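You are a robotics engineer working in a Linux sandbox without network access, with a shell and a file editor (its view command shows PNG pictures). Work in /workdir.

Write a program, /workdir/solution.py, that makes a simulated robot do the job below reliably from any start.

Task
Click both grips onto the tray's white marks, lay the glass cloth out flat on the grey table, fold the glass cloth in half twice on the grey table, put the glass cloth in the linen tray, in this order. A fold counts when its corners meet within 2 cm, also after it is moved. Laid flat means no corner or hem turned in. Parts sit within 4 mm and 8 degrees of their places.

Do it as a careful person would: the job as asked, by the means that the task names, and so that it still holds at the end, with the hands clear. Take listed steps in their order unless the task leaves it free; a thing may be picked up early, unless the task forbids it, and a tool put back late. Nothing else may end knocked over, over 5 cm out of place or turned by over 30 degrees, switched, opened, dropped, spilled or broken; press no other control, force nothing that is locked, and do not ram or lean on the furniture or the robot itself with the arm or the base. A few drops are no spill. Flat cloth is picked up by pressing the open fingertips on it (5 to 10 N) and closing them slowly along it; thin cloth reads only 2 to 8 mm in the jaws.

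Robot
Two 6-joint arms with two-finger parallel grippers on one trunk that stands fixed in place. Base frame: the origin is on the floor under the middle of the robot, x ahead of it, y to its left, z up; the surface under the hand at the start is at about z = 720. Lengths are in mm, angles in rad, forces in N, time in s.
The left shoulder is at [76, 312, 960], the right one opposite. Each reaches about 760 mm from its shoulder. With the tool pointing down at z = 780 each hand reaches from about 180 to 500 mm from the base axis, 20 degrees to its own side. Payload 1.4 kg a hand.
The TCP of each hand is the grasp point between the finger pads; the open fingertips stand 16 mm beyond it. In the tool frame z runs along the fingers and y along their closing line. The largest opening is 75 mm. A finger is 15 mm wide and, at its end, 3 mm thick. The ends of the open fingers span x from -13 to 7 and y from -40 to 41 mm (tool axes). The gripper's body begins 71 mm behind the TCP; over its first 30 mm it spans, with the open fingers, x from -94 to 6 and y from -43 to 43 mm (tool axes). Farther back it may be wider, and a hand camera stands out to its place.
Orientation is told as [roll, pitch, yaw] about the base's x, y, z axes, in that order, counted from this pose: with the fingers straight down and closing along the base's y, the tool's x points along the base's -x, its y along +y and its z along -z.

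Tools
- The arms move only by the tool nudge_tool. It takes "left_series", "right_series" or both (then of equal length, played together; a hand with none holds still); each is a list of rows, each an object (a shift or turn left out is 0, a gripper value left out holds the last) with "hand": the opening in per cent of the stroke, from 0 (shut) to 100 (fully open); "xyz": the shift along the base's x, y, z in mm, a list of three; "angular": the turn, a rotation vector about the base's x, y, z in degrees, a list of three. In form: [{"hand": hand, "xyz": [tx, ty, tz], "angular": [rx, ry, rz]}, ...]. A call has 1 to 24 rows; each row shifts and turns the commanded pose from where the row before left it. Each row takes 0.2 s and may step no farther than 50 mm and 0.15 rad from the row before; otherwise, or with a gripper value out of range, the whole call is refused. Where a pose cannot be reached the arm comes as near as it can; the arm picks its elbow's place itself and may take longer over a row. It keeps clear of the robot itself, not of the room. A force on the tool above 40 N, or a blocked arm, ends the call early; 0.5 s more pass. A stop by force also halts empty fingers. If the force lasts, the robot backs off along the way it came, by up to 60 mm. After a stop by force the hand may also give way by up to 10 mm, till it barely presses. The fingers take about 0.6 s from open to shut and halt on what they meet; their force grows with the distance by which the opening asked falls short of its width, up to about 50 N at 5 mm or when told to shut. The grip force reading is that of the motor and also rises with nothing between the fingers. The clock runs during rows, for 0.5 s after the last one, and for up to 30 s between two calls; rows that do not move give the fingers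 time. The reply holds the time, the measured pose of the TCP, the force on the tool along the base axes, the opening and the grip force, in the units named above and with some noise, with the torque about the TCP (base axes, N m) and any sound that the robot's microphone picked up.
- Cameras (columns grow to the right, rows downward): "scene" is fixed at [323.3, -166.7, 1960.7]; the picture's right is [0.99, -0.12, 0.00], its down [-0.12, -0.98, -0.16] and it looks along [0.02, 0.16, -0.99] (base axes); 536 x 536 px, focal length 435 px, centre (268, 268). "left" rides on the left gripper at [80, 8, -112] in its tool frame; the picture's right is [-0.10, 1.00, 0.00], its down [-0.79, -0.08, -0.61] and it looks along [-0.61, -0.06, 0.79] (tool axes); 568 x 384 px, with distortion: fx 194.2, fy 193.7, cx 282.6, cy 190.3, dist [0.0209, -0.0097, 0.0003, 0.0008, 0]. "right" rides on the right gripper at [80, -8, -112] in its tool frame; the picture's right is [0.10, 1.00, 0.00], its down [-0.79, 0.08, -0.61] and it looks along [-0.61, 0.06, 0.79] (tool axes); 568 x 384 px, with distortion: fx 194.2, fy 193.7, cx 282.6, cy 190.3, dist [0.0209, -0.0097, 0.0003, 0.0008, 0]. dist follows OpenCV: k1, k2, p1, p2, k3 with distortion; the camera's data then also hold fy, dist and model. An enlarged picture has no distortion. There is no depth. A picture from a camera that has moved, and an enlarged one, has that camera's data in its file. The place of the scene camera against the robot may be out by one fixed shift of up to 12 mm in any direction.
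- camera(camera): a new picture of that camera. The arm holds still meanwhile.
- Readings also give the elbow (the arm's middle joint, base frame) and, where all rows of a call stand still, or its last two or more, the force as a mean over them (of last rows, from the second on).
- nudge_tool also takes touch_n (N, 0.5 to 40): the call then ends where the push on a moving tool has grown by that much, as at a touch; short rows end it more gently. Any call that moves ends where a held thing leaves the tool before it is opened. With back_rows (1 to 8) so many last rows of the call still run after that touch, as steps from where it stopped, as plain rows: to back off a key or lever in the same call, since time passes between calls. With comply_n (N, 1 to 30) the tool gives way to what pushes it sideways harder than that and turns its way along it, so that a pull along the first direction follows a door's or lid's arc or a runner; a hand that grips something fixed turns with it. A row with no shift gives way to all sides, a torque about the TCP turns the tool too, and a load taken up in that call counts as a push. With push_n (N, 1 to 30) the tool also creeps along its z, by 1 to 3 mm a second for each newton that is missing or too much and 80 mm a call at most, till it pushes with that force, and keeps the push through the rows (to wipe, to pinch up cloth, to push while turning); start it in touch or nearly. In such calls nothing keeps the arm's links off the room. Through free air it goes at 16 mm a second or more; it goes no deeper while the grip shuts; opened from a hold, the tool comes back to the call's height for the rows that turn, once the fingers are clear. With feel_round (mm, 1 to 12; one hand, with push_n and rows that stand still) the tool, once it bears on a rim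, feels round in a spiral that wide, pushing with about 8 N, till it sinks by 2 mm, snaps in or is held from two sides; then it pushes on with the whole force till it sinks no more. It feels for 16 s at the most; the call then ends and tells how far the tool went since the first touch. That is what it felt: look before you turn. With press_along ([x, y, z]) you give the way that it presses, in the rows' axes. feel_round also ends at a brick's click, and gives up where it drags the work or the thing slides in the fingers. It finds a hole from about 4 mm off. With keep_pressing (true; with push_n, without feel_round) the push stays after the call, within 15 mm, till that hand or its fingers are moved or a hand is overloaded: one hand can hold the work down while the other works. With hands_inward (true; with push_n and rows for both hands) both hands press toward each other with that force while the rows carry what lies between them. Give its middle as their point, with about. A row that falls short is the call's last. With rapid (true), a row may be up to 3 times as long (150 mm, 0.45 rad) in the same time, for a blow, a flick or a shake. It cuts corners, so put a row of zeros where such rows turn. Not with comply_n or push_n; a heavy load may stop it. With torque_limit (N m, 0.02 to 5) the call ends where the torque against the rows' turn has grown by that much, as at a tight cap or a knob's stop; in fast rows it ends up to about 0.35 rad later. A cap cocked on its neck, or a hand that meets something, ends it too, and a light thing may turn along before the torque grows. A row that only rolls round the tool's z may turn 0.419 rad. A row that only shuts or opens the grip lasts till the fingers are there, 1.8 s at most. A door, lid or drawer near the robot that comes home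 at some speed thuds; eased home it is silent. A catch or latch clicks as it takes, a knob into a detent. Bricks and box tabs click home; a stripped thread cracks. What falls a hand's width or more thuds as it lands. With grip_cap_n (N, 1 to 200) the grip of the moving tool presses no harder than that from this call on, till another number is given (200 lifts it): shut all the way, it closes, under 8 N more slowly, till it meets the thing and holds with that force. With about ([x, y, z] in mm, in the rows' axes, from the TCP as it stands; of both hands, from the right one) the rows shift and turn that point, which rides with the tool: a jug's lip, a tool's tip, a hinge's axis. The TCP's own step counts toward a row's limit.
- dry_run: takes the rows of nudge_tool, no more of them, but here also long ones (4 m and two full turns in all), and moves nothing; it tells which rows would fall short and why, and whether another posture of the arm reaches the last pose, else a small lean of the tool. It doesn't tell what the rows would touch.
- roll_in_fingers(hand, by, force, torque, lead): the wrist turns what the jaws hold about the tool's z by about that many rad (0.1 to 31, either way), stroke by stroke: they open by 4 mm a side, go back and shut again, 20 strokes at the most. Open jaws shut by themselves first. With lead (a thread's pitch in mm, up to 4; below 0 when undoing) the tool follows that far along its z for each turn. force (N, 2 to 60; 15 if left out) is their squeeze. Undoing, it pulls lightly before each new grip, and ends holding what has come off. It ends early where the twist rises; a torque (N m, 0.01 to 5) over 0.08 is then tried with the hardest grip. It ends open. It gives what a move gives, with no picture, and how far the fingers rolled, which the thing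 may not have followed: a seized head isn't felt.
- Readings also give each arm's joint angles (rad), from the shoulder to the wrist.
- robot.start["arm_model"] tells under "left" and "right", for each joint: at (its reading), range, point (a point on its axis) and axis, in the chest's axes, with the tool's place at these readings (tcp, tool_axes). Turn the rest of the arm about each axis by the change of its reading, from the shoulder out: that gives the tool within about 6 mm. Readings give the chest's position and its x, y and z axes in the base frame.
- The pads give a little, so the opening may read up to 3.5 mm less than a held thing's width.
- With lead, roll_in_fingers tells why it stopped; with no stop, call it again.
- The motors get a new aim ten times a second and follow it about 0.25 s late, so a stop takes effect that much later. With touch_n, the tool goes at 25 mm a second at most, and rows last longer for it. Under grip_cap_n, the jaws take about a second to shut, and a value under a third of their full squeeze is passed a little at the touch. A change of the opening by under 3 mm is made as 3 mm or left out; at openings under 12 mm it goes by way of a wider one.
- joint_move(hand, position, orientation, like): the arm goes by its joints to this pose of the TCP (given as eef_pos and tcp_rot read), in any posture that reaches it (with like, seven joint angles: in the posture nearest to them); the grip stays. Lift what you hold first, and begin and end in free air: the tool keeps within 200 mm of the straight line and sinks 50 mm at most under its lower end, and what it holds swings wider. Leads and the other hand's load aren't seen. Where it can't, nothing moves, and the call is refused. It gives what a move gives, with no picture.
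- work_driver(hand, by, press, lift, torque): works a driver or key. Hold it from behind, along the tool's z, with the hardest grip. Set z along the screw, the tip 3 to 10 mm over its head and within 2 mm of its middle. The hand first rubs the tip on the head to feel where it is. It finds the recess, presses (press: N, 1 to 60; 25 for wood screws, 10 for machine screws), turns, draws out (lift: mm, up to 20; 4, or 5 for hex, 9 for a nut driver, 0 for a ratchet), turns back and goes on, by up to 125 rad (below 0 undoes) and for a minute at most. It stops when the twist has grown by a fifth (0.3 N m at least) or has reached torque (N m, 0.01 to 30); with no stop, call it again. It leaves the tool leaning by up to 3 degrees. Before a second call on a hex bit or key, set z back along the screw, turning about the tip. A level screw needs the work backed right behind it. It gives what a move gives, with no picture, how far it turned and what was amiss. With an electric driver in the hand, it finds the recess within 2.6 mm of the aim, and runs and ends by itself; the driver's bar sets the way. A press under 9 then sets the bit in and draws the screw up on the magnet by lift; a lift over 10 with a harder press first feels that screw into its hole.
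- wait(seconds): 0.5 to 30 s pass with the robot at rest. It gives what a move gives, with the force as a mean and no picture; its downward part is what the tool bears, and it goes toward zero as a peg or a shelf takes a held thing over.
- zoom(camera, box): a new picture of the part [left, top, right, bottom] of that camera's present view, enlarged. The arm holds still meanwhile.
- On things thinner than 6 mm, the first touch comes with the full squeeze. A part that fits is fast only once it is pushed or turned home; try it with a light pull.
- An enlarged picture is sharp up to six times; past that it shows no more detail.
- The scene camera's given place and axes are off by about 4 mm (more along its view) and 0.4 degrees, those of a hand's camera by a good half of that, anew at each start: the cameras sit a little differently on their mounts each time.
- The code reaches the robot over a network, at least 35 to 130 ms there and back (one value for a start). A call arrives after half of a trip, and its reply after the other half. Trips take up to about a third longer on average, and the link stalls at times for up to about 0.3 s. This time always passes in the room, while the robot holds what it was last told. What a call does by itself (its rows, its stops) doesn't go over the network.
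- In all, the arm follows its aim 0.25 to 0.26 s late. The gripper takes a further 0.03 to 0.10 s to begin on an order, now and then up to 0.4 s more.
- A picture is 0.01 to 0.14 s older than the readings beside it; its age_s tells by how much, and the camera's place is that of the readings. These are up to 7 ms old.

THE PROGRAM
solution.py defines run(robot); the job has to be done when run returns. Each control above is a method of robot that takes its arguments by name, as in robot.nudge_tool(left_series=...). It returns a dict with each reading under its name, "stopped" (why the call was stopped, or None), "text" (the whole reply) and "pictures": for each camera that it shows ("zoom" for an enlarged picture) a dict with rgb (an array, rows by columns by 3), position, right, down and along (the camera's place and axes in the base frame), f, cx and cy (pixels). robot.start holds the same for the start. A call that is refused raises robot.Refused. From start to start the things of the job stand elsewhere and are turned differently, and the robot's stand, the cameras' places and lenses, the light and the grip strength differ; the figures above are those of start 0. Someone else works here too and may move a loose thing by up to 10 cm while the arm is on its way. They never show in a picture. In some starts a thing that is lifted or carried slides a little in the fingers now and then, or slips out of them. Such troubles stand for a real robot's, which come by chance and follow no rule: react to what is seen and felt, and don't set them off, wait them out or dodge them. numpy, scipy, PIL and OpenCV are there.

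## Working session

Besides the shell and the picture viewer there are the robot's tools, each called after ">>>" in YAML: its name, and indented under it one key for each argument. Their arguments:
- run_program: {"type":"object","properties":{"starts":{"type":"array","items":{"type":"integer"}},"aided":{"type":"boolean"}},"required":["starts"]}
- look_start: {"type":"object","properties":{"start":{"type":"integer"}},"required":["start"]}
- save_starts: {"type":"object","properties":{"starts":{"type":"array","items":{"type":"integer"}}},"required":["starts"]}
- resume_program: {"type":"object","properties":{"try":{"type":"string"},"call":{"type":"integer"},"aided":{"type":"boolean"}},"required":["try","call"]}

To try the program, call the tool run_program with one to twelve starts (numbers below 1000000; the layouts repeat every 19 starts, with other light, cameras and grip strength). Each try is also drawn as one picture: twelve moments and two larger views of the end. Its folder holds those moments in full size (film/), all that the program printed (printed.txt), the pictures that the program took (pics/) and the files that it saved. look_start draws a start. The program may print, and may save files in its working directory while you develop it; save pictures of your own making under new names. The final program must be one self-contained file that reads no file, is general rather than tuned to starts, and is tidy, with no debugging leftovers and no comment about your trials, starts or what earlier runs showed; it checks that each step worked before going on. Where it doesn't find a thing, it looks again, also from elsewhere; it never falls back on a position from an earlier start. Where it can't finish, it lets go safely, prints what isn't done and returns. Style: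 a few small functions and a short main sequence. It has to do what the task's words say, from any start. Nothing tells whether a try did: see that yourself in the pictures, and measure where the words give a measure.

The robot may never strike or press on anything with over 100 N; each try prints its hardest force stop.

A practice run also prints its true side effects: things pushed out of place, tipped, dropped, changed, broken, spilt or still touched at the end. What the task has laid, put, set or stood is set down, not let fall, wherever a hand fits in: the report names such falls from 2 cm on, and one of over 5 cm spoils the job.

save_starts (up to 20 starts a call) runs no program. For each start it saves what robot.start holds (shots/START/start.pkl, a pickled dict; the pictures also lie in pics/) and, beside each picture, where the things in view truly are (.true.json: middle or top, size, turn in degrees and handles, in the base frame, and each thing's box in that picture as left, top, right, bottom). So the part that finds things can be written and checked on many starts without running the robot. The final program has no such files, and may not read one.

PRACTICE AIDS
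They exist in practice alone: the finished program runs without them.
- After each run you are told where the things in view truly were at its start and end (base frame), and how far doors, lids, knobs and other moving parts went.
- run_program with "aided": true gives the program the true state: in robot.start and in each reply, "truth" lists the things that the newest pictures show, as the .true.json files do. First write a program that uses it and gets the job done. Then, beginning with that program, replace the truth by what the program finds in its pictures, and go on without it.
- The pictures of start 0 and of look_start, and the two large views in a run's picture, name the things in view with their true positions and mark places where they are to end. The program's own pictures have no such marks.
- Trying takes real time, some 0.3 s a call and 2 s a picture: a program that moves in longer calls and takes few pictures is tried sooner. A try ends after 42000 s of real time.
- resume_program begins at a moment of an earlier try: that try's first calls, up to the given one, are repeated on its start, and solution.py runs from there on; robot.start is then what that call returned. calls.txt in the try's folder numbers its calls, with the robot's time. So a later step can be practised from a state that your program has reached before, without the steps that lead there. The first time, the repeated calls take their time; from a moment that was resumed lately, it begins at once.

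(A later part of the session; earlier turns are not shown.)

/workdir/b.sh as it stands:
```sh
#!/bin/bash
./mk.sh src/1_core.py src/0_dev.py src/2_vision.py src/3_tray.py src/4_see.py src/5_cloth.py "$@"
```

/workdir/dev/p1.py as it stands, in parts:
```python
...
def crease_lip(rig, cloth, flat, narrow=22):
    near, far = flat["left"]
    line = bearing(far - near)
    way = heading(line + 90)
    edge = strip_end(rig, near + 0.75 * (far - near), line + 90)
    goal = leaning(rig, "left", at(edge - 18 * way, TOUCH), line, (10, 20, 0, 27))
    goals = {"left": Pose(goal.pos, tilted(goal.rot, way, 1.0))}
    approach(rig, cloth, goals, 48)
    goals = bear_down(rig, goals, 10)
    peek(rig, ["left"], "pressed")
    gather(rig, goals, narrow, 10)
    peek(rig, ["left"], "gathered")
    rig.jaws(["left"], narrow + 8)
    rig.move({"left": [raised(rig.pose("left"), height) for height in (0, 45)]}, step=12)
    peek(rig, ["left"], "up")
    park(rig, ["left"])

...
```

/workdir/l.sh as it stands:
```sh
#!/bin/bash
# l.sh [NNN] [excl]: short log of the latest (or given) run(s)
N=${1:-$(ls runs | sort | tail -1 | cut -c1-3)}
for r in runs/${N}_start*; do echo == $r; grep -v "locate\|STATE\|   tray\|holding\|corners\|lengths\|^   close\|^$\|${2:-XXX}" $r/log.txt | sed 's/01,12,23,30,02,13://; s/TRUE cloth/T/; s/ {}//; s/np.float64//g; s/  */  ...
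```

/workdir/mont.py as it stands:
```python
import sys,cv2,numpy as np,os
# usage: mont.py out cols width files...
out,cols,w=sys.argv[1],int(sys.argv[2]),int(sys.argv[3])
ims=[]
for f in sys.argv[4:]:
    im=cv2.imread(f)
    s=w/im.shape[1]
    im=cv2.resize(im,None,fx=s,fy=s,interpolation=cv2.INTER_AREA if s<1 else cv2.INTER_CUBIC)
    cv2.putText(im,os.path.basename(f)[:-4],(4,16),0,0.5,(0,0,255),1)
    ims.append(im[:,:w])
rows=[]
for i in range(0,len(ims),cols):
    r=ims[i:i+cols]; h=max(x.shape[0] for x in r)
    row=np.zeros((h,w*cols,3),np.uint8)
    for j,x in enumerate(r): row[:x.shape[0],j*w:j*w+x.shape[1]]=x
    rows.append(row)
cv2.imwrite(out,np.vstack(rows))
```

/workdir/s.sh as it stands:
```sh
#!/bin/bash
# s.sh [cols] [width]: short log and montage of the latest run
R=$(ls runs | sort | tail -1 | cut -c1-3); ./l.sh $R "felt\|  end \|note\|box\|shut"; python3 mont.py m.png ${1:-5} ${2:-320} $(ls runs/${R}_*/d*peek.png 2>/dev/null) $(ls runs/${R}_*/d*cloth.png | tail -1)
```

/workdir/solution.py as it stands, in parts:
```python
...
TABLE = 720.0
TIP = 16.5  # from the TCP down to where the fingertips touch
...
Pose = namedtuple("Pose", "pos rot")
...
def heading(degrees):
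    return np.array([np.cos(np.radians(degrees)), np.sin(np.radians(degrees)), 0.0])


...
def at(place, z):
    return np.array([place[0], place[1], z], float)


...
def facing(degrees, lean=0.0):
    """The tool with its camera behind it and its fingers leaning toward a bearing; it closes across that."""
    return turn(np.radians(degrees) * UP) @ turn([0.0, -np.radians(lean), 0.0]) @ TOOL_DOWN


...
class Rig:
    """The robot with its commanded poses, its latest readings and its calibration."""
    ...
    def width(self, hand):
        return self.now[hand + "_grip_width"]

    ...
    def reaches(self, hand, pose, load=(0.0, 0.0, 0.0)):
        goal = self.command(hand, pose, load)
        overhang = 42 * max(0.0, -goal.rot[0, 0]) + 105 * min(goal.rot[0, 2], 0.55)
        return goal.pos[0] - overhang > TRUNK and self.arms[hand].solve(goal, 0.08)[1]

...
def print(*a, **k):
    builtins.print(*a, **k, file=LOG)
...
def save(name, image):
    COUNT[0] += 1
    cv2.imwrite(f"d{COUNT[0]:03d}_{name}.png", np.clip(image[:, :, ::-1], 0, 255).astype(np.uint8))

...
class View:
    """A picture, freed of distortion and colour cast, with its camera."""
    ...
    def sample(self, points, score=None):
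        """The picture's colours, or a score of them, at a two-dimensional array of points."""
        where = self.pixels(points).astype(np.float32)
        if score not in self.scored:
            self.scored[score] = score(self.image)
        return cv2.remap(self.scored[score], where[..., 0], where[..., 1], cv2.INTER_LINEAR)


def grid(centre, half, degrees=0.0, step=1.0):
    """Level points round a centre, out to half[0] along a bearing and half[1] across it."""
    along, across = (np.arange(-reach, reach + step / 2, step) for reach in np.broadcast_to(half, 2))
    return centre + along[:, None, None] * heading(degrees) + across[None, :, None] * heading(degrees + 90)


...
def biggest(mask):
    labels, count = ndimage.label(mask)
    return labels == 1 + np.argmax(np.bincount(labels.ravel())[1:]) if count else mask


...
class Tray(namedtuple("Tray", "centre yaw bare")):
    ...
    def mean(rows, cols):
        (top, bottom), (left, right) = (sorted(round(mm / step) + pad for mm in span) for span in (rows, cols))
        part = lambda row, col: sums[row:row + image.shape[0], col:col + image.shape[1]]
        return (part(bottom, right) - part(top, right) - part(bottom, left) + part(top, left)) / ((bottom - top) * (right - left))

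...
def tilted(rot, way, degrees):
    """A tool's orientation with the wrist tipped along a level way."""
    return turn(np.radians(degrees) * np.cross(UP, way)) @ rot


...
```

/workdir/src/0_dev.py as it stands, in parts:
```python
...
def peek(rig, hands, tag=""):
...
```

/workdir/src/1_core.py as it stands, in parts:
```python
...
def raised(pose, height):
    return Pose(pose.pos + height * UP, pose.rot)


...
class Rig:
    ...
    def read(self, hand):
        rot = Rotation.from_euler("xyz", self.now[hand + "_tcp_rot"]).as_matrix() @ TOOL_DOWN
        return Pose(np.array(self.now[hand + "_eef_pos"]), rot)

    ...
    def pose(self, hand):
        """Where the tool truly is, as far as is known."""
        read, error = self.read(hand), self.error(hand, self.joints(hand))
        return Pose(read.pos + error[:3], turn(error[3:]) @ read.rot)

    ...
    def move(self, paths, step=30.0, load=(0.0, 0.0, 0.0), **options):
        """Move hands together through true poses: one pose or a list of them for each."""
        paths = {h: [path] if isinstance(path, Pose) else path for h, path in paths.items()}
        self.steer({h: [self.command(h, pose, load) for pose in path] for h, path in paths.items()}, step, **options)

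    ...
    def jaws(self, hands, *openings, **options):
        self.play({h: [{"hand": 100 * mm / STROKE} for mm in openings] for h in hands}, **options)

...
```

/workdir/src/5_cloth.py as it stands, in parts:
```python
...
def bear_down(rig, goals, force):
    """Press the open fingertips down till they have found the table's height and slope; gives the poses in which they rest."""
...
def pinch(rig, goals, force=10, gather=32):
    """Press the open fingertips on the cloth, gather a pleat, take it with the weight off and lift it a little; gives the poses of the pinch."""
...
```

>>> resume_program:
  try: "100_start1"
  call: 114
  aided: true

```text
start 1: the program ran to its end; ended at 221 s after 88 calls; force stops 0; side effects: none; picture: runs/141_start1/film.png
truly, at the start (base frame, mm): linen tray middle [440.0, 248.0, 740.0], turned -91.0 degrees; tray grip middle [391.0, 270.0, 736.0], turned -91.0 degrees; tray grip middle [490.0, 227.0, 736.0], turned -91.0 degrees; glass cloth middle [489.0, -268.0, 738.0], its own corners [[434.0, -154.0, 721.0], [576.0, -178.0, 721.0], [482.0, -300.0, 743.0], [325.0, -360.0, 722.0]], 30% lying open; grey table top [597.0, -61.0, 720.0], turned -90.0 degrees; linen tray top [440.0, 248.0, 725.0], turned -1.0 degrees
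truly, at the end (base frame, mm): linen tray middle [440.0, 248.0, 740.0], turned -91.0 degrees; tray grip middle [391.0, 270.0, 736.0], turned -91.0 degrees; tray grip middle [490.0, 227.0, 736.0], turned -91.0 degrees; glass cloth middle [434.0, -184.0, 722.0], its own corners [[355.0, 65.0, 721.0], [363.0, 63.0, 721.0], [359.0, -432.0, 721.0], [354.0, -432.0, 722.0]], 51% lying open; grey table top [597.0, -61.0, 720.0], turned -90.0 degrees; linen tray top [440.0, 248.0, 725.0], turned -1.0 degrees
```

```bash
cd /workdir && ./s.sh 5 380; R=$(ls runs | sort | tail -1); python3 mont.py m.png 5 380 $(ls runs/$R/d*peek.png runs/$R/d*cloth.png | sort | tail -n +2)
```

```text
== runs/141_start1
 T [[284, 62, 721], [617, 59, 722], [621, -430, 721], [292, -431, 721]] 1.0 726.0 [333. 489. 329. 493.1 596.3 588. ]
 flat? [488.8 326.7 487.1 331.5] [592.7 584.4] 0.975
 peek pressed [[524, 41, 736]] c0 [284 62 721] 0-3 [ -8 493 0] 1-2 [ -4 489 1] 0-1 [-333 3 -1] 3-2 [-329 -1 0]
 peek gathered [[526, 36, 736]] c0 [283 62 721] 0-3 [ -8 492 0] 1-2 [ -9 493 0] 0-1 [-330 -2 0] 3-2 [-331 -1 0]
 peek up [[525, 37, 775]] c0 [283 62 721] 0-3 [ -8 492 0] 1-2 [ -7 492 2] 0-1 [-332 -1 -2] 3-2 [-331 -1 0]
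 T [[283, 62, 721], [615, 63, 723], [622, -429, 721], [291, -430, 721]] 1.0 727.0 [332. 492.1 331. 492.1 596.7 589.9]
 flat? [492.1 326.7 490.9 328.8] [595.2 586.2] 0.976
 peek pressed [[441, 50, 736], [448, -411, 736]] c0 [283 62 721] 0-3 [ -8 492 0] 1-2 [ -7 492 2] 0-1 [-332 -1 -2] 3-2 [-331 -1 0]
 peek gathered [[443, 50, 737], [448, -411, 737]] c0 [301 66 721] 0-3 [ -4 497 0] 1-2 [ -4 495 1] 0-1 [-301 2 -1] 3-2 [-301 0 0]
 peek pinched [2.0, 2.6] [[440, 50, 753], [446, -410, 755]] c0 [299 66 721] 0-3 [ -6 497 0] 1-2 [ -5 495 1] 0-1 [-298 0 -1] 3-2 [-297 -2 0]
 lopsided left 68.5 -52.2
 lopsided right 64.7 -51.5
 LOPSIDED [(2.3), (-0.7)]
 peek hang [] c0 [281 66 736] 0-3 [ -3 494 -8] 1-2 [ 7 493 -6] 0-1 [-13 3 -3] 3-2 [-3 2 -1]
 T [[355, 65, 721], [363, 63, 721], [359, -432, 721], [354, -432, 722]] 0.51 734.0 [ 8.2 495. 5.1 497. 497. 495.1]
 T [[355, 65, 721], [363, 63, 721], [359, -432, 721], [354, -432, 722]] 0.51 734.0 [ 8.2 495. 5.1 497. 497. 495.1]
```

View /workdir/m.png

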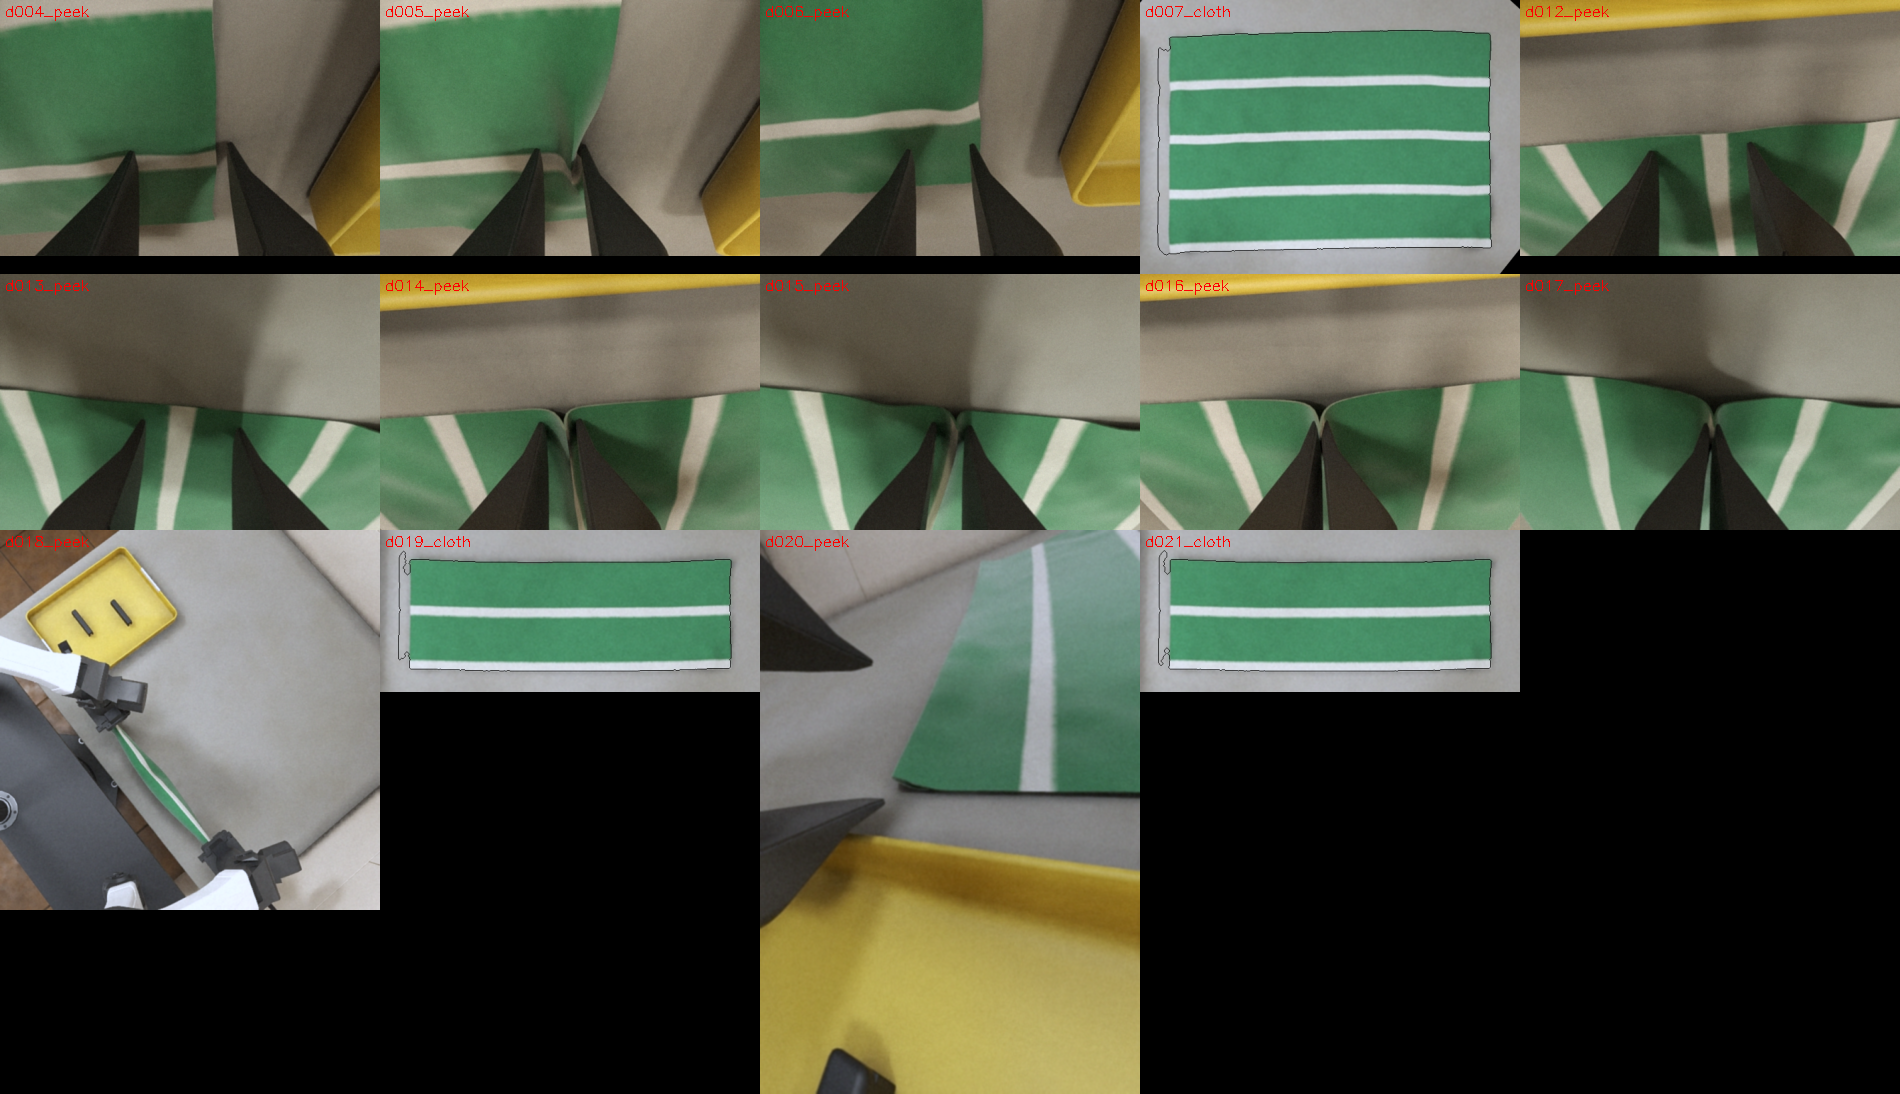

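```bash
cd /workdir && python3 - <<'E'
s=open('dev/p1.py').read()
a=s.index("    goals = bear_down(rig, goals, 10)"); b=s.index('    peek(rig, ["left"], "up")')
s=s[:a]+'''    goals = pinch(rig, goals)
    rig.move({"left": raised(goals["left"], narrow)}, step=15)
    peek(rig, ["left"], "high")
    rig.move({"left": raised(goals["left"], 5)}, step=15)
    rig.jaws(["left"], 14, 30)
    rig.move({"left": [raised(rig.pose("left"), height) for height in (0, 45)]}, step=12)
'''+s[b:]
open('dev/p1.py','w').write(s)
E
./x4.py p1 "lambda rig: chain(rig, 50)" $(for d in runs/100_start*; do echo $(basename $d):3; done) | tail -1
```

```text
built
```

>>> resume_program:
  try: "100_start1"
  call: 114
  aided: true

```text
start 1: the program ran to its end; ended at 236 s after 96 calls; force stops 0; side effects: none; picture: runs/142_start1/film.png
truly, at the start (base frame, mm): linen tray middle [440.0, 248.0, 740.0], turned -91.0 degrees; tray grip middle [391.0, 270.0, 736.0], turned -91.0 degrees; tray grip middle [490.0, 227.0, 736.0], turned -91.0 degrees; glass cloth middle [489.0, -268.0, 738.0], its own corners [[434.0, -154.0, 721.0], [576.0, -178.0, 721.0], [482.0, -300.0, 743.0], [325.0, -360.0, 722.0]], 30% lying open; grey table top [597.0, -61.0, 720.0], turned -90.0 degrees; linen tray top [440.0, 248.0, 725.0], turned -1.0 degrees
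truly, at the end (base frame, mm): linen tray middle [440.0, 248.0, 740.0], turned -91.0 degrees; tray grip middle [391.0, 270.0, 736.0], turned -91.0 degrees; tray grip middle [490.0, 227.0, 736.0], turned -91.0 degrees; glass cloth middle [433.0, -185.0, 723.0], its own corners [[354.0, 64.0, 722.0], [362.0, 62.0, 721.0], [361.0, -434.0, 721.0], [353.0, -433.0, 722.0]], 50% lying open; grey table top [597.0, -61.0, 720.0], turned -90.0 degrees; linen tray top [440.0, 248.0, 725.0], turned -1.0 degrees
```

```bash
cd /workdir && ./s.sh 5 380 | grep -v lopsided; R=$(ls runs | sort | tail -1); python3 mont.py m.png 5 340 $(ls runs/$R/d*peek.png runs/$R/d*cloth.png | sort | sed -n '3,7p;15,16p')
```

```text
== runs/142_start1
 T [[284, 62, 721], [617, 59, 722], [621, -430, 721], [292, -431, 721]] 1.0 726.0 [333. 489. 329. 493.1 596.3 588. ]
 flat? [488.8 324.7 487.1 331.5] [592.7 583.3] 0.974
 peek pressed [[520, 44, 736]] c0 [284 62 721] 0-3 [ -8 493 0] 1-2 [ -4 489 1] 0-1 [-333 3 -1] 3-2 [-329 -1 0]
 peek gathered [[522, 40, 737]] c0 [285 67 721] 0-3 [ -8 493 0] 1-2 [-11 492 0] 0-1 [-328 -1 0] 3-2 [-331 -2 0]
 peek pinched [2.3] [[517, 44, 751]] c0 [285 68 721] 0-3 [ -9 492 0] 1-2 [-27 494 0] 0-1 [-314 -6 0] 3-2 [-332 -4 0]
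 peek high [[518, 45, 780]] c0 [287 72 721] 0-3 [ -8 495 0] 1-2 [-40 491 15] 0-1 [-301 -3 -15] 3-2 [-333 -7 0]
 peek up [[520, 44, 779]] c0 [286 70 721] 0-3 [ -9 493 0] 1-2 [-17 490 0] 0-1 [-325 -4 0] 3-2 [-333 -7 0]
 T [[286, 70, 721], [611, 74, 721], [628, -416, 721], [295, -423, 721]] 0.98 736.0 [325. 490.3 333.1 493.1 594.3 589. ]
 flat? [492.1 332. 487.8 323.5] [594.3 584.6] 0.966
 peek pressed [[443, 59, 736], [453, -402, 737]] c0 [285 70 721] 0-3 [-10 493 0] 1-2 [-17 490 0] 0-1 [-326 -4 0] 3-2 [-333 -7 0]
 peek gathered [[445, 58, 737], [455, -402, 737]] c0 [303 72 721] 0-3 [-10 497 0] 1-2 [-10 495 1] 0-1 [-301 -2 -1] 3-2 [-301 -4 0]
 peek pinched [2.6, 2.3] [[441, 61, 752], [451, -402, 754]] c0 [298 72 721] 0-3 [-14 496 0] 1-2 [ -8 495 1] 0-1 [-301 -4 -1] 3-2 [-295 -5 0]
 LOPSIDED [(1.3), (3.5)]
 peek hang [] c0 [280 66 737] 0-3 [ -5 495 -6] 1-2 [ 7 493 -4] 0-1 [-17 3 -3] 3-2 [-5 1 -1]
 T [[354, 64, 722], [362, 62, 721], [361, -434, 721], [353, -433, 722]] 0.5 736.0 [ 8.3 496. 8.1 497. 498.1 495.1]
 T [[354, 64, 722], [362, 62, 721], [361, -434, 721], [353, -433, 722]] 0.5 736.0 [ 8.3 496. 8.1 497. 498.1 495.1]
```

View /workdir/m.png

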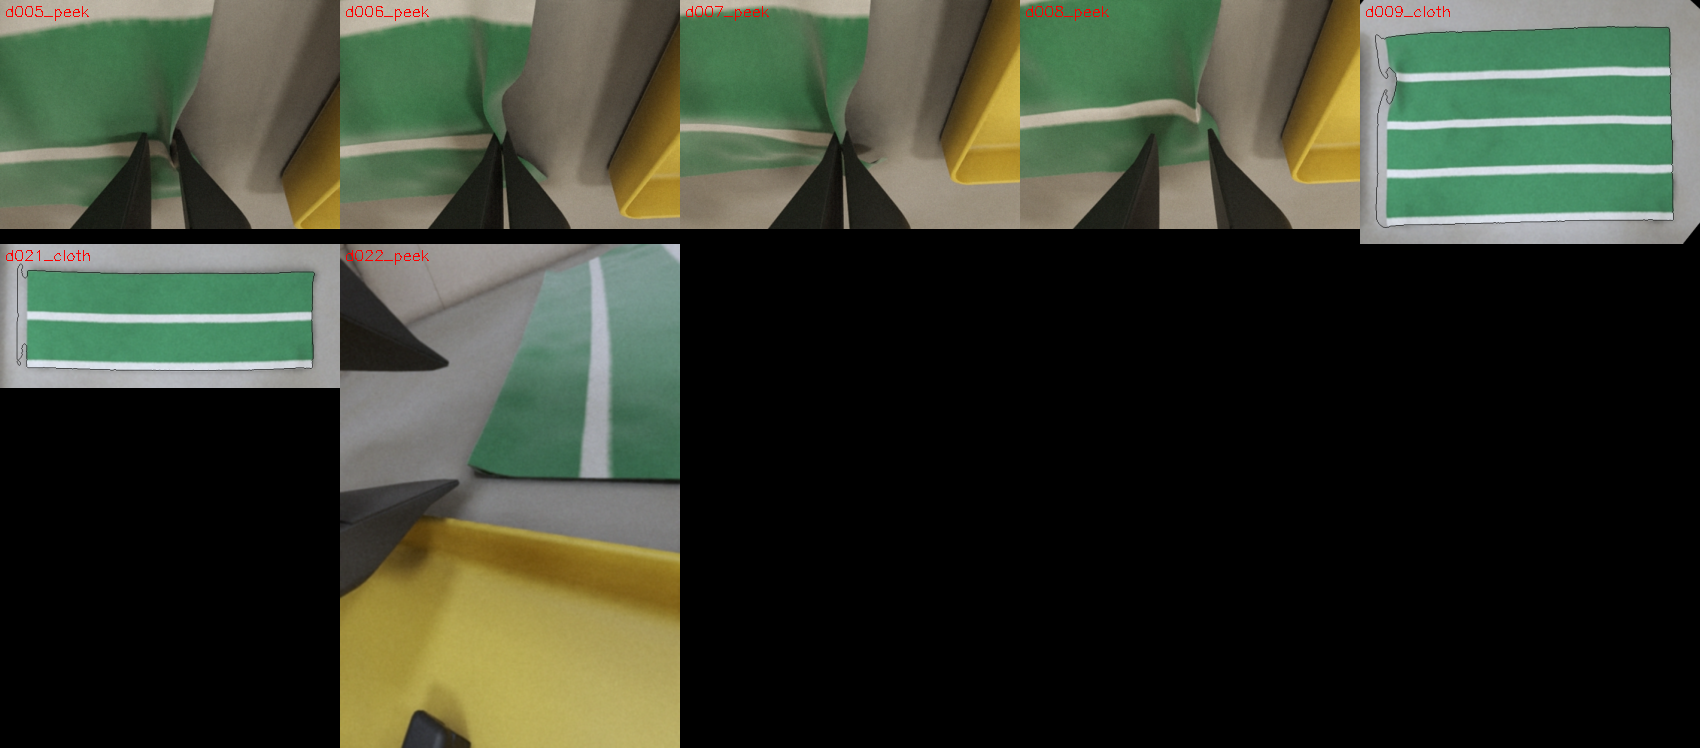

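```bash
cd /workdir
sed -n 1,70p dev/c2.py; ./l.sh 126 "felt\|  end \|note\|box" | head -20; python3 mont.py m.png 5 380 $(ls runs/126_*/d*peek.png | head -5)
```

```text
BOX[:] = [190, 90, 380, 230]
def swivel(rig, cloth, tray, gap=110):
    """Turn the packet under the fingertips, till its creased long side faces the tray."""
    centre, size, line = cloth.box()
    line = wrap(line - 90, 180)
    start = at(centre, TOUCH + 4)
    goal = at(tray.point(0, -125 - gap - 82, 0), TOUCH + 4)
    spin = 90 + tray.yaw - line
    print("   swivel", start, goal, spin)
    poses = [holding(rig, "right", start + s * (goal - start), facing(-20 + s * spin)) for s in np.linspace(0, 1, 7)]
    approach(rig, cloth, {"right": poses[0]}, 20)
    rig.settle({"right": raised(poses[0], 8)}, within=2, tries=2)
    rig.move({"right": raised(poses[0], 1)}, step=8)
    rig.press({"right": poses[0]}, 6)
    rig.move({"right": poses[1:]}, step=15, load=6 * UP)
    print("   lag", rig.pose("right").pos - poses[-1].pos, np.degrees(turn_between(poses[-1].rot, rig.pose("right").rot)))
    peek(rig, ["right"], "turned")
    rig.move({"right": [raised(rig.pose("right"), height) for height in (0, 45)]}, step=12)
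    park(rig, ["right"])

def both(rig, **k):
    swivel(rig, Cloth(rig), find_tray(rig))
    dump(rig)
    haul4(rig, **k)

def haul4(rig, tilt=45, opening=36, push=14, height=30, far=95, aside=0):
    tray, cloth = find_tray(rig), Cloth(rig)
    centre, size, line = cloth.box()
    print("   packet", centre, size, line, tray.local(centre))
    way = heading(line + 90)
    end = strip_end(rig, centre + size[1] / 2 * way, line + 90) + aside * heading(line)
    def wedge(place, degrees, tilt, opening):
        ahead = heading(degrees + 90)
        rot = tilted(facing(degrees, 0), ahead, tilt)
        return {"left": Pose(place - TIP * rot[:, 2] - (opening / 2 + 3) * rot[:, 1], rot)}
    def scoop(inside, opening, z=0):
        return wedge(at(end - inside * way, TABLE + z), line, tilt, opening)
    print("   reach", rig.reaches("left", scoop(0, opening)["left"]), scoop(0, opening)["left"].rot[:, 1])
    approach(rig, cloth, scoop(-12, opening), opening)
    rig.settle(scoop(-12, opening, 6))
    rig.press(scoop(-12, opening), 3)
    peek(rig, ["left"], "down")
    extra = 0
    for _ in range(4):
        rig.move(scoop(push + extra, opening), step=8, load=2 * UP + 2 * way)
        miss = (rig.pose("left").pos - scoop(push, opening)["left"].pos) @ way
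        print("   short", round(miss, 1), rig.pose("left").pos - scoop(push, opening)["left"].pos)
        if miss < 3: break
        extra += miss
    peek(rig, ["left"], "under")
    openings = np.linspace(opening, 6, 5)[1:]
    with suppress(Trouble):
        rig.move(through(*(scoop(push + extra, o) for o in openings)), load=2 * UP + 2 * way, openings=openings)
    rig.jaws(["left"], 0)
    peek(rig, ["left"], "shut")
    rig.move(scoop(-10, 5, 20), step=12)
    peek(rig, ["left"], f"pinched {[rig.width('left')]}")
    check_hold(rig, ["left"])
    a, c = tray.local(end)
    def over(along, across, z, share=1.0, t=tilt):
        return wedge(tray.point(along, across, z), line + share * (tray.yaw - line), t, 5)
    rig.move(through(over(a, c + 30, RIM + height, 0.1), over(aside, -125, RIM + height, 0.6)), step=12)
    peek(rig, [], "rim")
    rig.move(over(aside, 0, RIM + height, t=42), step=12)
    peek(rig, [], "mid")
    rig.move(over(aside, far, RIM + height - 10, t=25), step=12)
    peek(rig, [], "in")
    rig.move(over(aside, far + 5, FLOOR + 18, t=15), step=12)
    rig.jaws(["left"], 14, 18, 18)
    peek(rig, ["left"], "open")
== runs/126_start43
 T [[343, 20, 722], [351, 19, 721], [363, 18, 732], [358, 21, 729]] 0.26 739.0 [ 8.1 16.3 6.6 16.6 22.4 10.8]
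 swivel [ 429.2 -108.1 740.5] [393.5 -80.3 740.5] 83.10650778884512
 lag [ 4.2 -3.1 -2.9] [-0.8 -0.1 -0.4]
 peek turned [[398, -83, 738]] c0 [ 269 -124 722] 0-3 [ -4 -14 -8] 1-2 [ -5 -11 -12] 0-1 [-3 -7 1] 3-2 [-4 -4 -3]
 T [[269, -124, 722], [272, -117, 721], [278, -106, 733], [274, -110, 730]] 0.27 739.0 [ 7.7 17.3 6.4 16.9 22.9 11.6]
 packet [404.5 -89.5 722. ] [254.11502075195312, 154.38182067871094] -19.890579223632812 [ 12.2 -324.5]
 reach True [ 0.2 0.7 -0.7]
 peek down [[432, -9, 745]] c0 [ 269 -124 722] 0-3 [ -5 -14 -8] 1-2 [ -6 -11 -12] 0-1 [-3 -7 1] 3-2 [-4 -4 -3]
 short -4.6 [-2.1 -4.1 -1.1]
 peek under [[422, -38, 745]] c0 [ 268 -124 722] 0-3 [ -4 -14 -8] 1-2 [ -5 -11 -12] 0-1 [-3 -7 1] 3-2 [-4 -4 -3]
 peek shut [[421, -35, 740]] c0 [ 269 -123 722] 0-3 [ -4 -14 -8] 1-2 [ -5 -11 -12] 0-1 [-3 -7 1] 3-2 [-4 -4 -3]
 peek pinched [4.9] [[432, -3, 752]] c0 [279 -87 722] 0-3 [ -4 -14 -8] 1-2 [ -5 -11 -12] 0-1 [-3 -6 1] 3-2 [-4 -3 -3]
 peek rim [] c0 [298 28 722] 0-3 [ -1 -13 -4] 1-2 [ -1 -10 -8] 0-1 [-2 -7 1] 3-2 [-2 -4 -3]
 peek mid [] c0 [331 148 746] 0-3 [ 3 -7 13] 1-2 [ 3 -10 6] 0-1 [-2 0 4] 3-2 [-2 -3 -3]
 peek in [] c0 [341 217 728] 0-3 [ 2 -17 -2] 1-2 [ 3 -19 -8] 0-1 [-3 0 1] 3-2 [-2 -2 -5]
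 peek open [[453, 329, 759]] c0 [341 217 728] 0-3 [ 3 -17 -4] 1-2 [ 3 -18 -10] 0-1 [-2 -1 2] 3-2 [-2 -2 -4]
 T [[341, 217, 728], [343, 218, 726], [340, 236, 736], [339, 234, 732]] 0.21 777.0 [ 3. 20.8 4.6 17.6 20.6 17.5]
```

View /workdir/m.png

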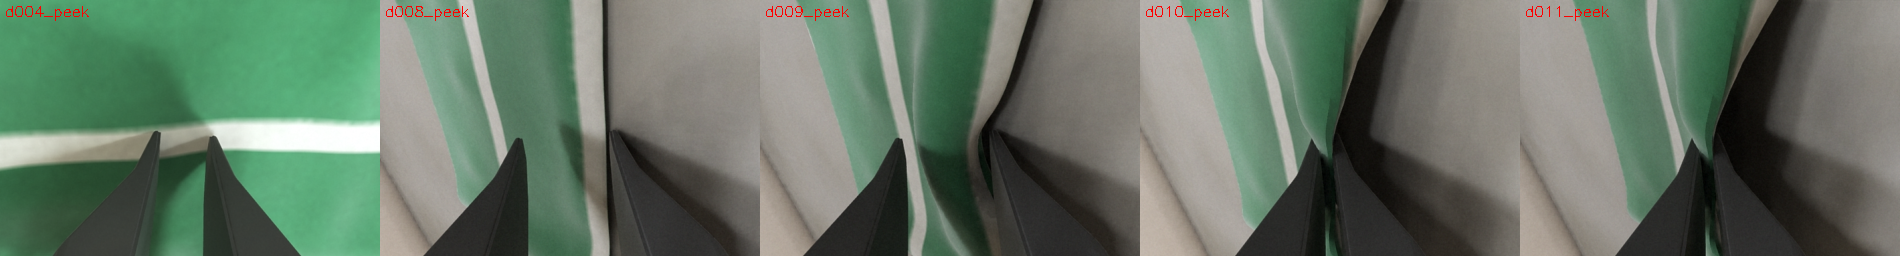

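```bash
cd /workdir && ls *.py dev/*.py | tr '\n' ' ' | cut -c1-1500; cat > dev/reach2.py <<'E'
import pickle, sys, numpy as np
src = open("solution.py").read()
ns = {"__name__": "__main__"}; exec(src, ns); globals().update({k: v for k, v in ns.items() if not k.startswith("__")})
class R: start = pickle.load(open("shots/41/start.pkl", "rb"))
rig = Rig(R)
def wedge(place, normal, tilt, opening, flip, lean=0):
    out = heading(normal)
    rot = tilted(facing(normal + flip, lean), out, tilt)
    return Pose(place - TIP * rot[:, 2] + opening / 2 * np.sign(rot[2, 1]) * rot[:, 1], rot)
for hand, normals, flips in (("right", (0, -15, -30, -45, -60, -90), (90, -90)), ("left", (90, 75, 60, 45, 30, 0), (-90, 90))):
    for flip in flips[:1]:
        for normal in normals:
            row = []
            for x in (340, 400, 460, 520):
                for y in (-150, -50):
                    ts = [t for t in range(20, 65, 5) if rig.reaches(hand, wedge(np.array([x, y, 720.]), normal, t, 36, flip))]
                    row.append(f"{x},{y}:{min(ts) if ts else '-'}-{max(ts) if ts else '-'}")
            print(hand, flip, normal, " ".join(row))
E
python3 dev/reach2.py
```

```text
dev/_nog.py dev/_v.py dev/a1.py dev/a2.py dev/a3.py dev/act.py dev/b1.py dev/b2.py dev/b3.py dev/c1.py dev/c2.py dev/c3.py dev/c4.py dev/c5.py dev/c6.py dev/c7.py dev/c8.py dev/e1.py dev/e2.py dev/e3.py dev/e4.py dev/e5.py dev/e6.py dev/f1.py dev/fitcal.py dev/fitcal2.py dev/g1.py dev/g2.py dev/k1.py dev/k2.py dev/k3.py dev/k4.py dev/k5.py dev/k6.py dev/kin.py dev/lib.py dev/occ.py dev/p1.py dev/p2.py dev/p3.py dev/q1.py dev/q2.py dev/q3.py dev/q4.py dev/q5.py dev/q6.py dev/r1.py dev/r2.py dev/r3.py dev/r4.py dev/reach2.py dev/reach3.py dev/s1.py dev/s2.py dev/s3.py dev/s4.py dev/sp.py dev/t1.py dev/t2.py dev/t3.py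 dev/v1.py dev/v2.py dev/vis.py dev/x1.py dev/x2.py dev/x3.py dev/x4.py dev/x5.py dev/y1.py dev/y2.py dev/y3.py dev/y4.py dev/y5.py dev/y6.py dev/y7.py dev/y8.py dev/y9.py dev/z1.py dev/z2.py kin_test.py mont.py pk.py solution.py st.py x4.py 
right 90 0 340,-150:20-40 340,-50:20-30 400,-150:20-30 400,-50:20-20 460,-150:20-20 460,-50:--- 520,-150:--- 520,-50:---
right 90 -15 340,-150:20-45 340,-50:20-40 400,-150:20-30 400,-50:20-25 460,-150:20-20 460,-50:--- 520,-150:--- 520,-50:---
right 90 -30 340,-150:20-50 340,-50:20-45 400,-150:20-35 400,-50:20-30 460,-150:20-25 460,-50:--- 520,-150:--- 520,-50:---
right 90 -45 340,-150:20-55 340,-50:20-60 400,-150:20-45 400,-50:20-45 460,-150:20-30 460,-50:20-20 520,-150:--- 520,-50:---
right 90 -60 340,-150:20-60 340,-50:20-60 400,-150:20-60 400,-50:20-60 460,-150:20-45 460,-50:20-40 520,-150:--- 520,-50:---
right 90 -90 340,-150:20-60 340,-50:20-60 400,-150:20-60 400,-50:20-60 460,-150:20-60 460,-50:20-60 520,-150:20-60 520,-50:20-60
left -90 90 340,-150:20-60 340,-50:20-60 400,-150:25-60 400,-50:20-60 460,-150:40-60 460,-50:20-60 520,-150:--- 520,-50:45-60
left -90 75 340,-150:20-60 340,-50:20-60 400,-150:35-60 400,-50:20-60 460,-150:--- 460,-50:30-60 520,-150:--- 520,-50:---
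left -90 60 340,-150:25-60 340,-50:20-60 400,-150:--- 400,-50:20-60 460,-150:--- 460,-50:--- 520,-150:--- 520,-50:---
left -90 45 340,-150:--- 340,-50:20-60 400,-150:--- 400,-50:--- 460,-150:--- 460,-50:--- 520,-150:--- 520,-50:---
left -90 30 340,-150:--- 340,-50:20-35 400,-150:--- 400,-50:--- 460,-150:--- 460,-50:--- 520,-150:--- 520,-50:---
left -90 0 340,-150:--- 340,-50:20-20 400,-150:--- 400,-50:--- 460,-150:--- 460,-50:--- 520,-150:--- 520,-50:---
```

```bash
cd /workdir
ls runs/13[4-7]*/*.pkl | wc -l; cat > dev/mouth.py <<'E'
def find_mouth(view, place, line):
    """Where the table shows under the bottom layer's edge: the middle of that gap, and its width."""
    points = grid(at(place, TABLE), (25, 42), line - 90, 0.5)
    light = ndimage.uniform_filter(view.sample(points, lightness), (1, 3))
    darkest = np.minimum.accumulate(light)
    cloth = (view.sample(points, greenness) > 0) | (light > 1.2 * darkest + 6)
    depths, columns = ndimage.median_filter(cloth.argmax(0) / 2, 5), np.arange(points.shape[1])
    flat = depths <= np.median(depths)
    for _ in range(4):
        edge = np.polyval(np.polyfit(columns[flat], depths[flat], 1), columns)
        flat = np.abs(depths - edge) < 1.5 * np.median(np.abs(depths - edge)) + 0.3
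    gap = biggest(depths - edge > 3.5)
    middle = int(columns[gap].mean()) if gap.any() else len(columns) // 2
    im = view.sample(points); im[(2 * depths).astype(int), columns] = (255, 0, 0); im[np.clip(2 * edge, 0, 100).astype(int), columns] = np.where(gap[:, None], (255, 255, 0), (0, 0, 255)); save("peek", cv2.resize(im[::-1], None, fx=2, fy=2, interpolation=cv2.INTER_NEAREST))  # DEV
    print("      mouth", round(edge[middle] - 25, 1), middle / 2 - 42, "wide", gap.sum() / 2, "high", round((depths - edge).max(), 1))  # DEV
    return points[0, middle] + edge[middle] * heading(line - 90), gap.sum() / 2
E
cat > dev/mt.py <<'E'
import pickle, sys, glob, os, numpy as np
src = open("solution.py").read() + open("dev/mouth.py").read()
ns = {"__name__": "__main__"}; exec(src, ns); globals().update({k: v for k, v in ns.items() if not k.startswith("__")})
files = [os.path.abspath(f) for a in sys.argv[1:] for f in sorted(glob.glob(f"runs/{a}*/mouth*.pkl"), reverse=True)]
os.system("rm -rf /tmp/mt; mkdir /tmp/mt"); os.chdir("/tmp/mt")
for f in files:
    d, end, line = pickle.load(open(f, "rb"))
    v = View.__new__(View); v.__dict__.update(d)
    print(f[-26:], end=""); find_mouth(v, end, line)
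E
python3 dev/mt.py 134 135 136 137; python3 mont.py m.png 4 400 /tmp/mt/*.png
```

```text
15
ns/134_start41/mouth75.pkl      mouth 6.7 0.0 wide 0.0 high 1.6
ns/134_start41/mouth66.pkl      mouth 7.8 -8.5 wide 6.5 high 7.6
ns/134_start41/mouth62.pkl      mouth 7.8 -5.5 wide 3.5 high 5.7
ns/134_start41/mouth58.pkl      mouth 7.8 -4.0 wide 2.0 high 4.2
ns/135_start43/mouth75.pkl      mouth -0.2 0.0 wide 0.0 high 0.9
ns/135_start43/mouth66.pkl      mouth 0.9 0.0 wide 0.0 high 1.5
ns/135_start43/mouth62.pkl      mouth 0.9 0.0 wide 0.0 high 1.6
ns/135_start43/mouth58.pkl      mouth 1.8 0.0 wide 0.0 high 1.8
ns/136_start41/mouth75.pkl      mouth 16.1 0.0 wide 0.0 high 0.8
ns/136_start41/mouth66.pkl      mouth 15.7 -0.5 wide 5.0 high 7.7
ns/136_start41/mouth60.pkl      mouth 15.4 -11.0 wide 7.0 high 9.1
ns/137_start43/mouth75.pkl      mouth 12.0 0.0 wide 0.0 high 0.8
ns/137_start43/mouth66.pkl      mouth 11.6 0.0 wide 0.0 high 1.4
ns/137_start43/mouth60.pkl      mouth 11.2 0.0 wide 0.0 high 1.4
ns/137_start43/mouth54.pkl      mouth 11.0 0.0 wide 0.0 high 1.4
```

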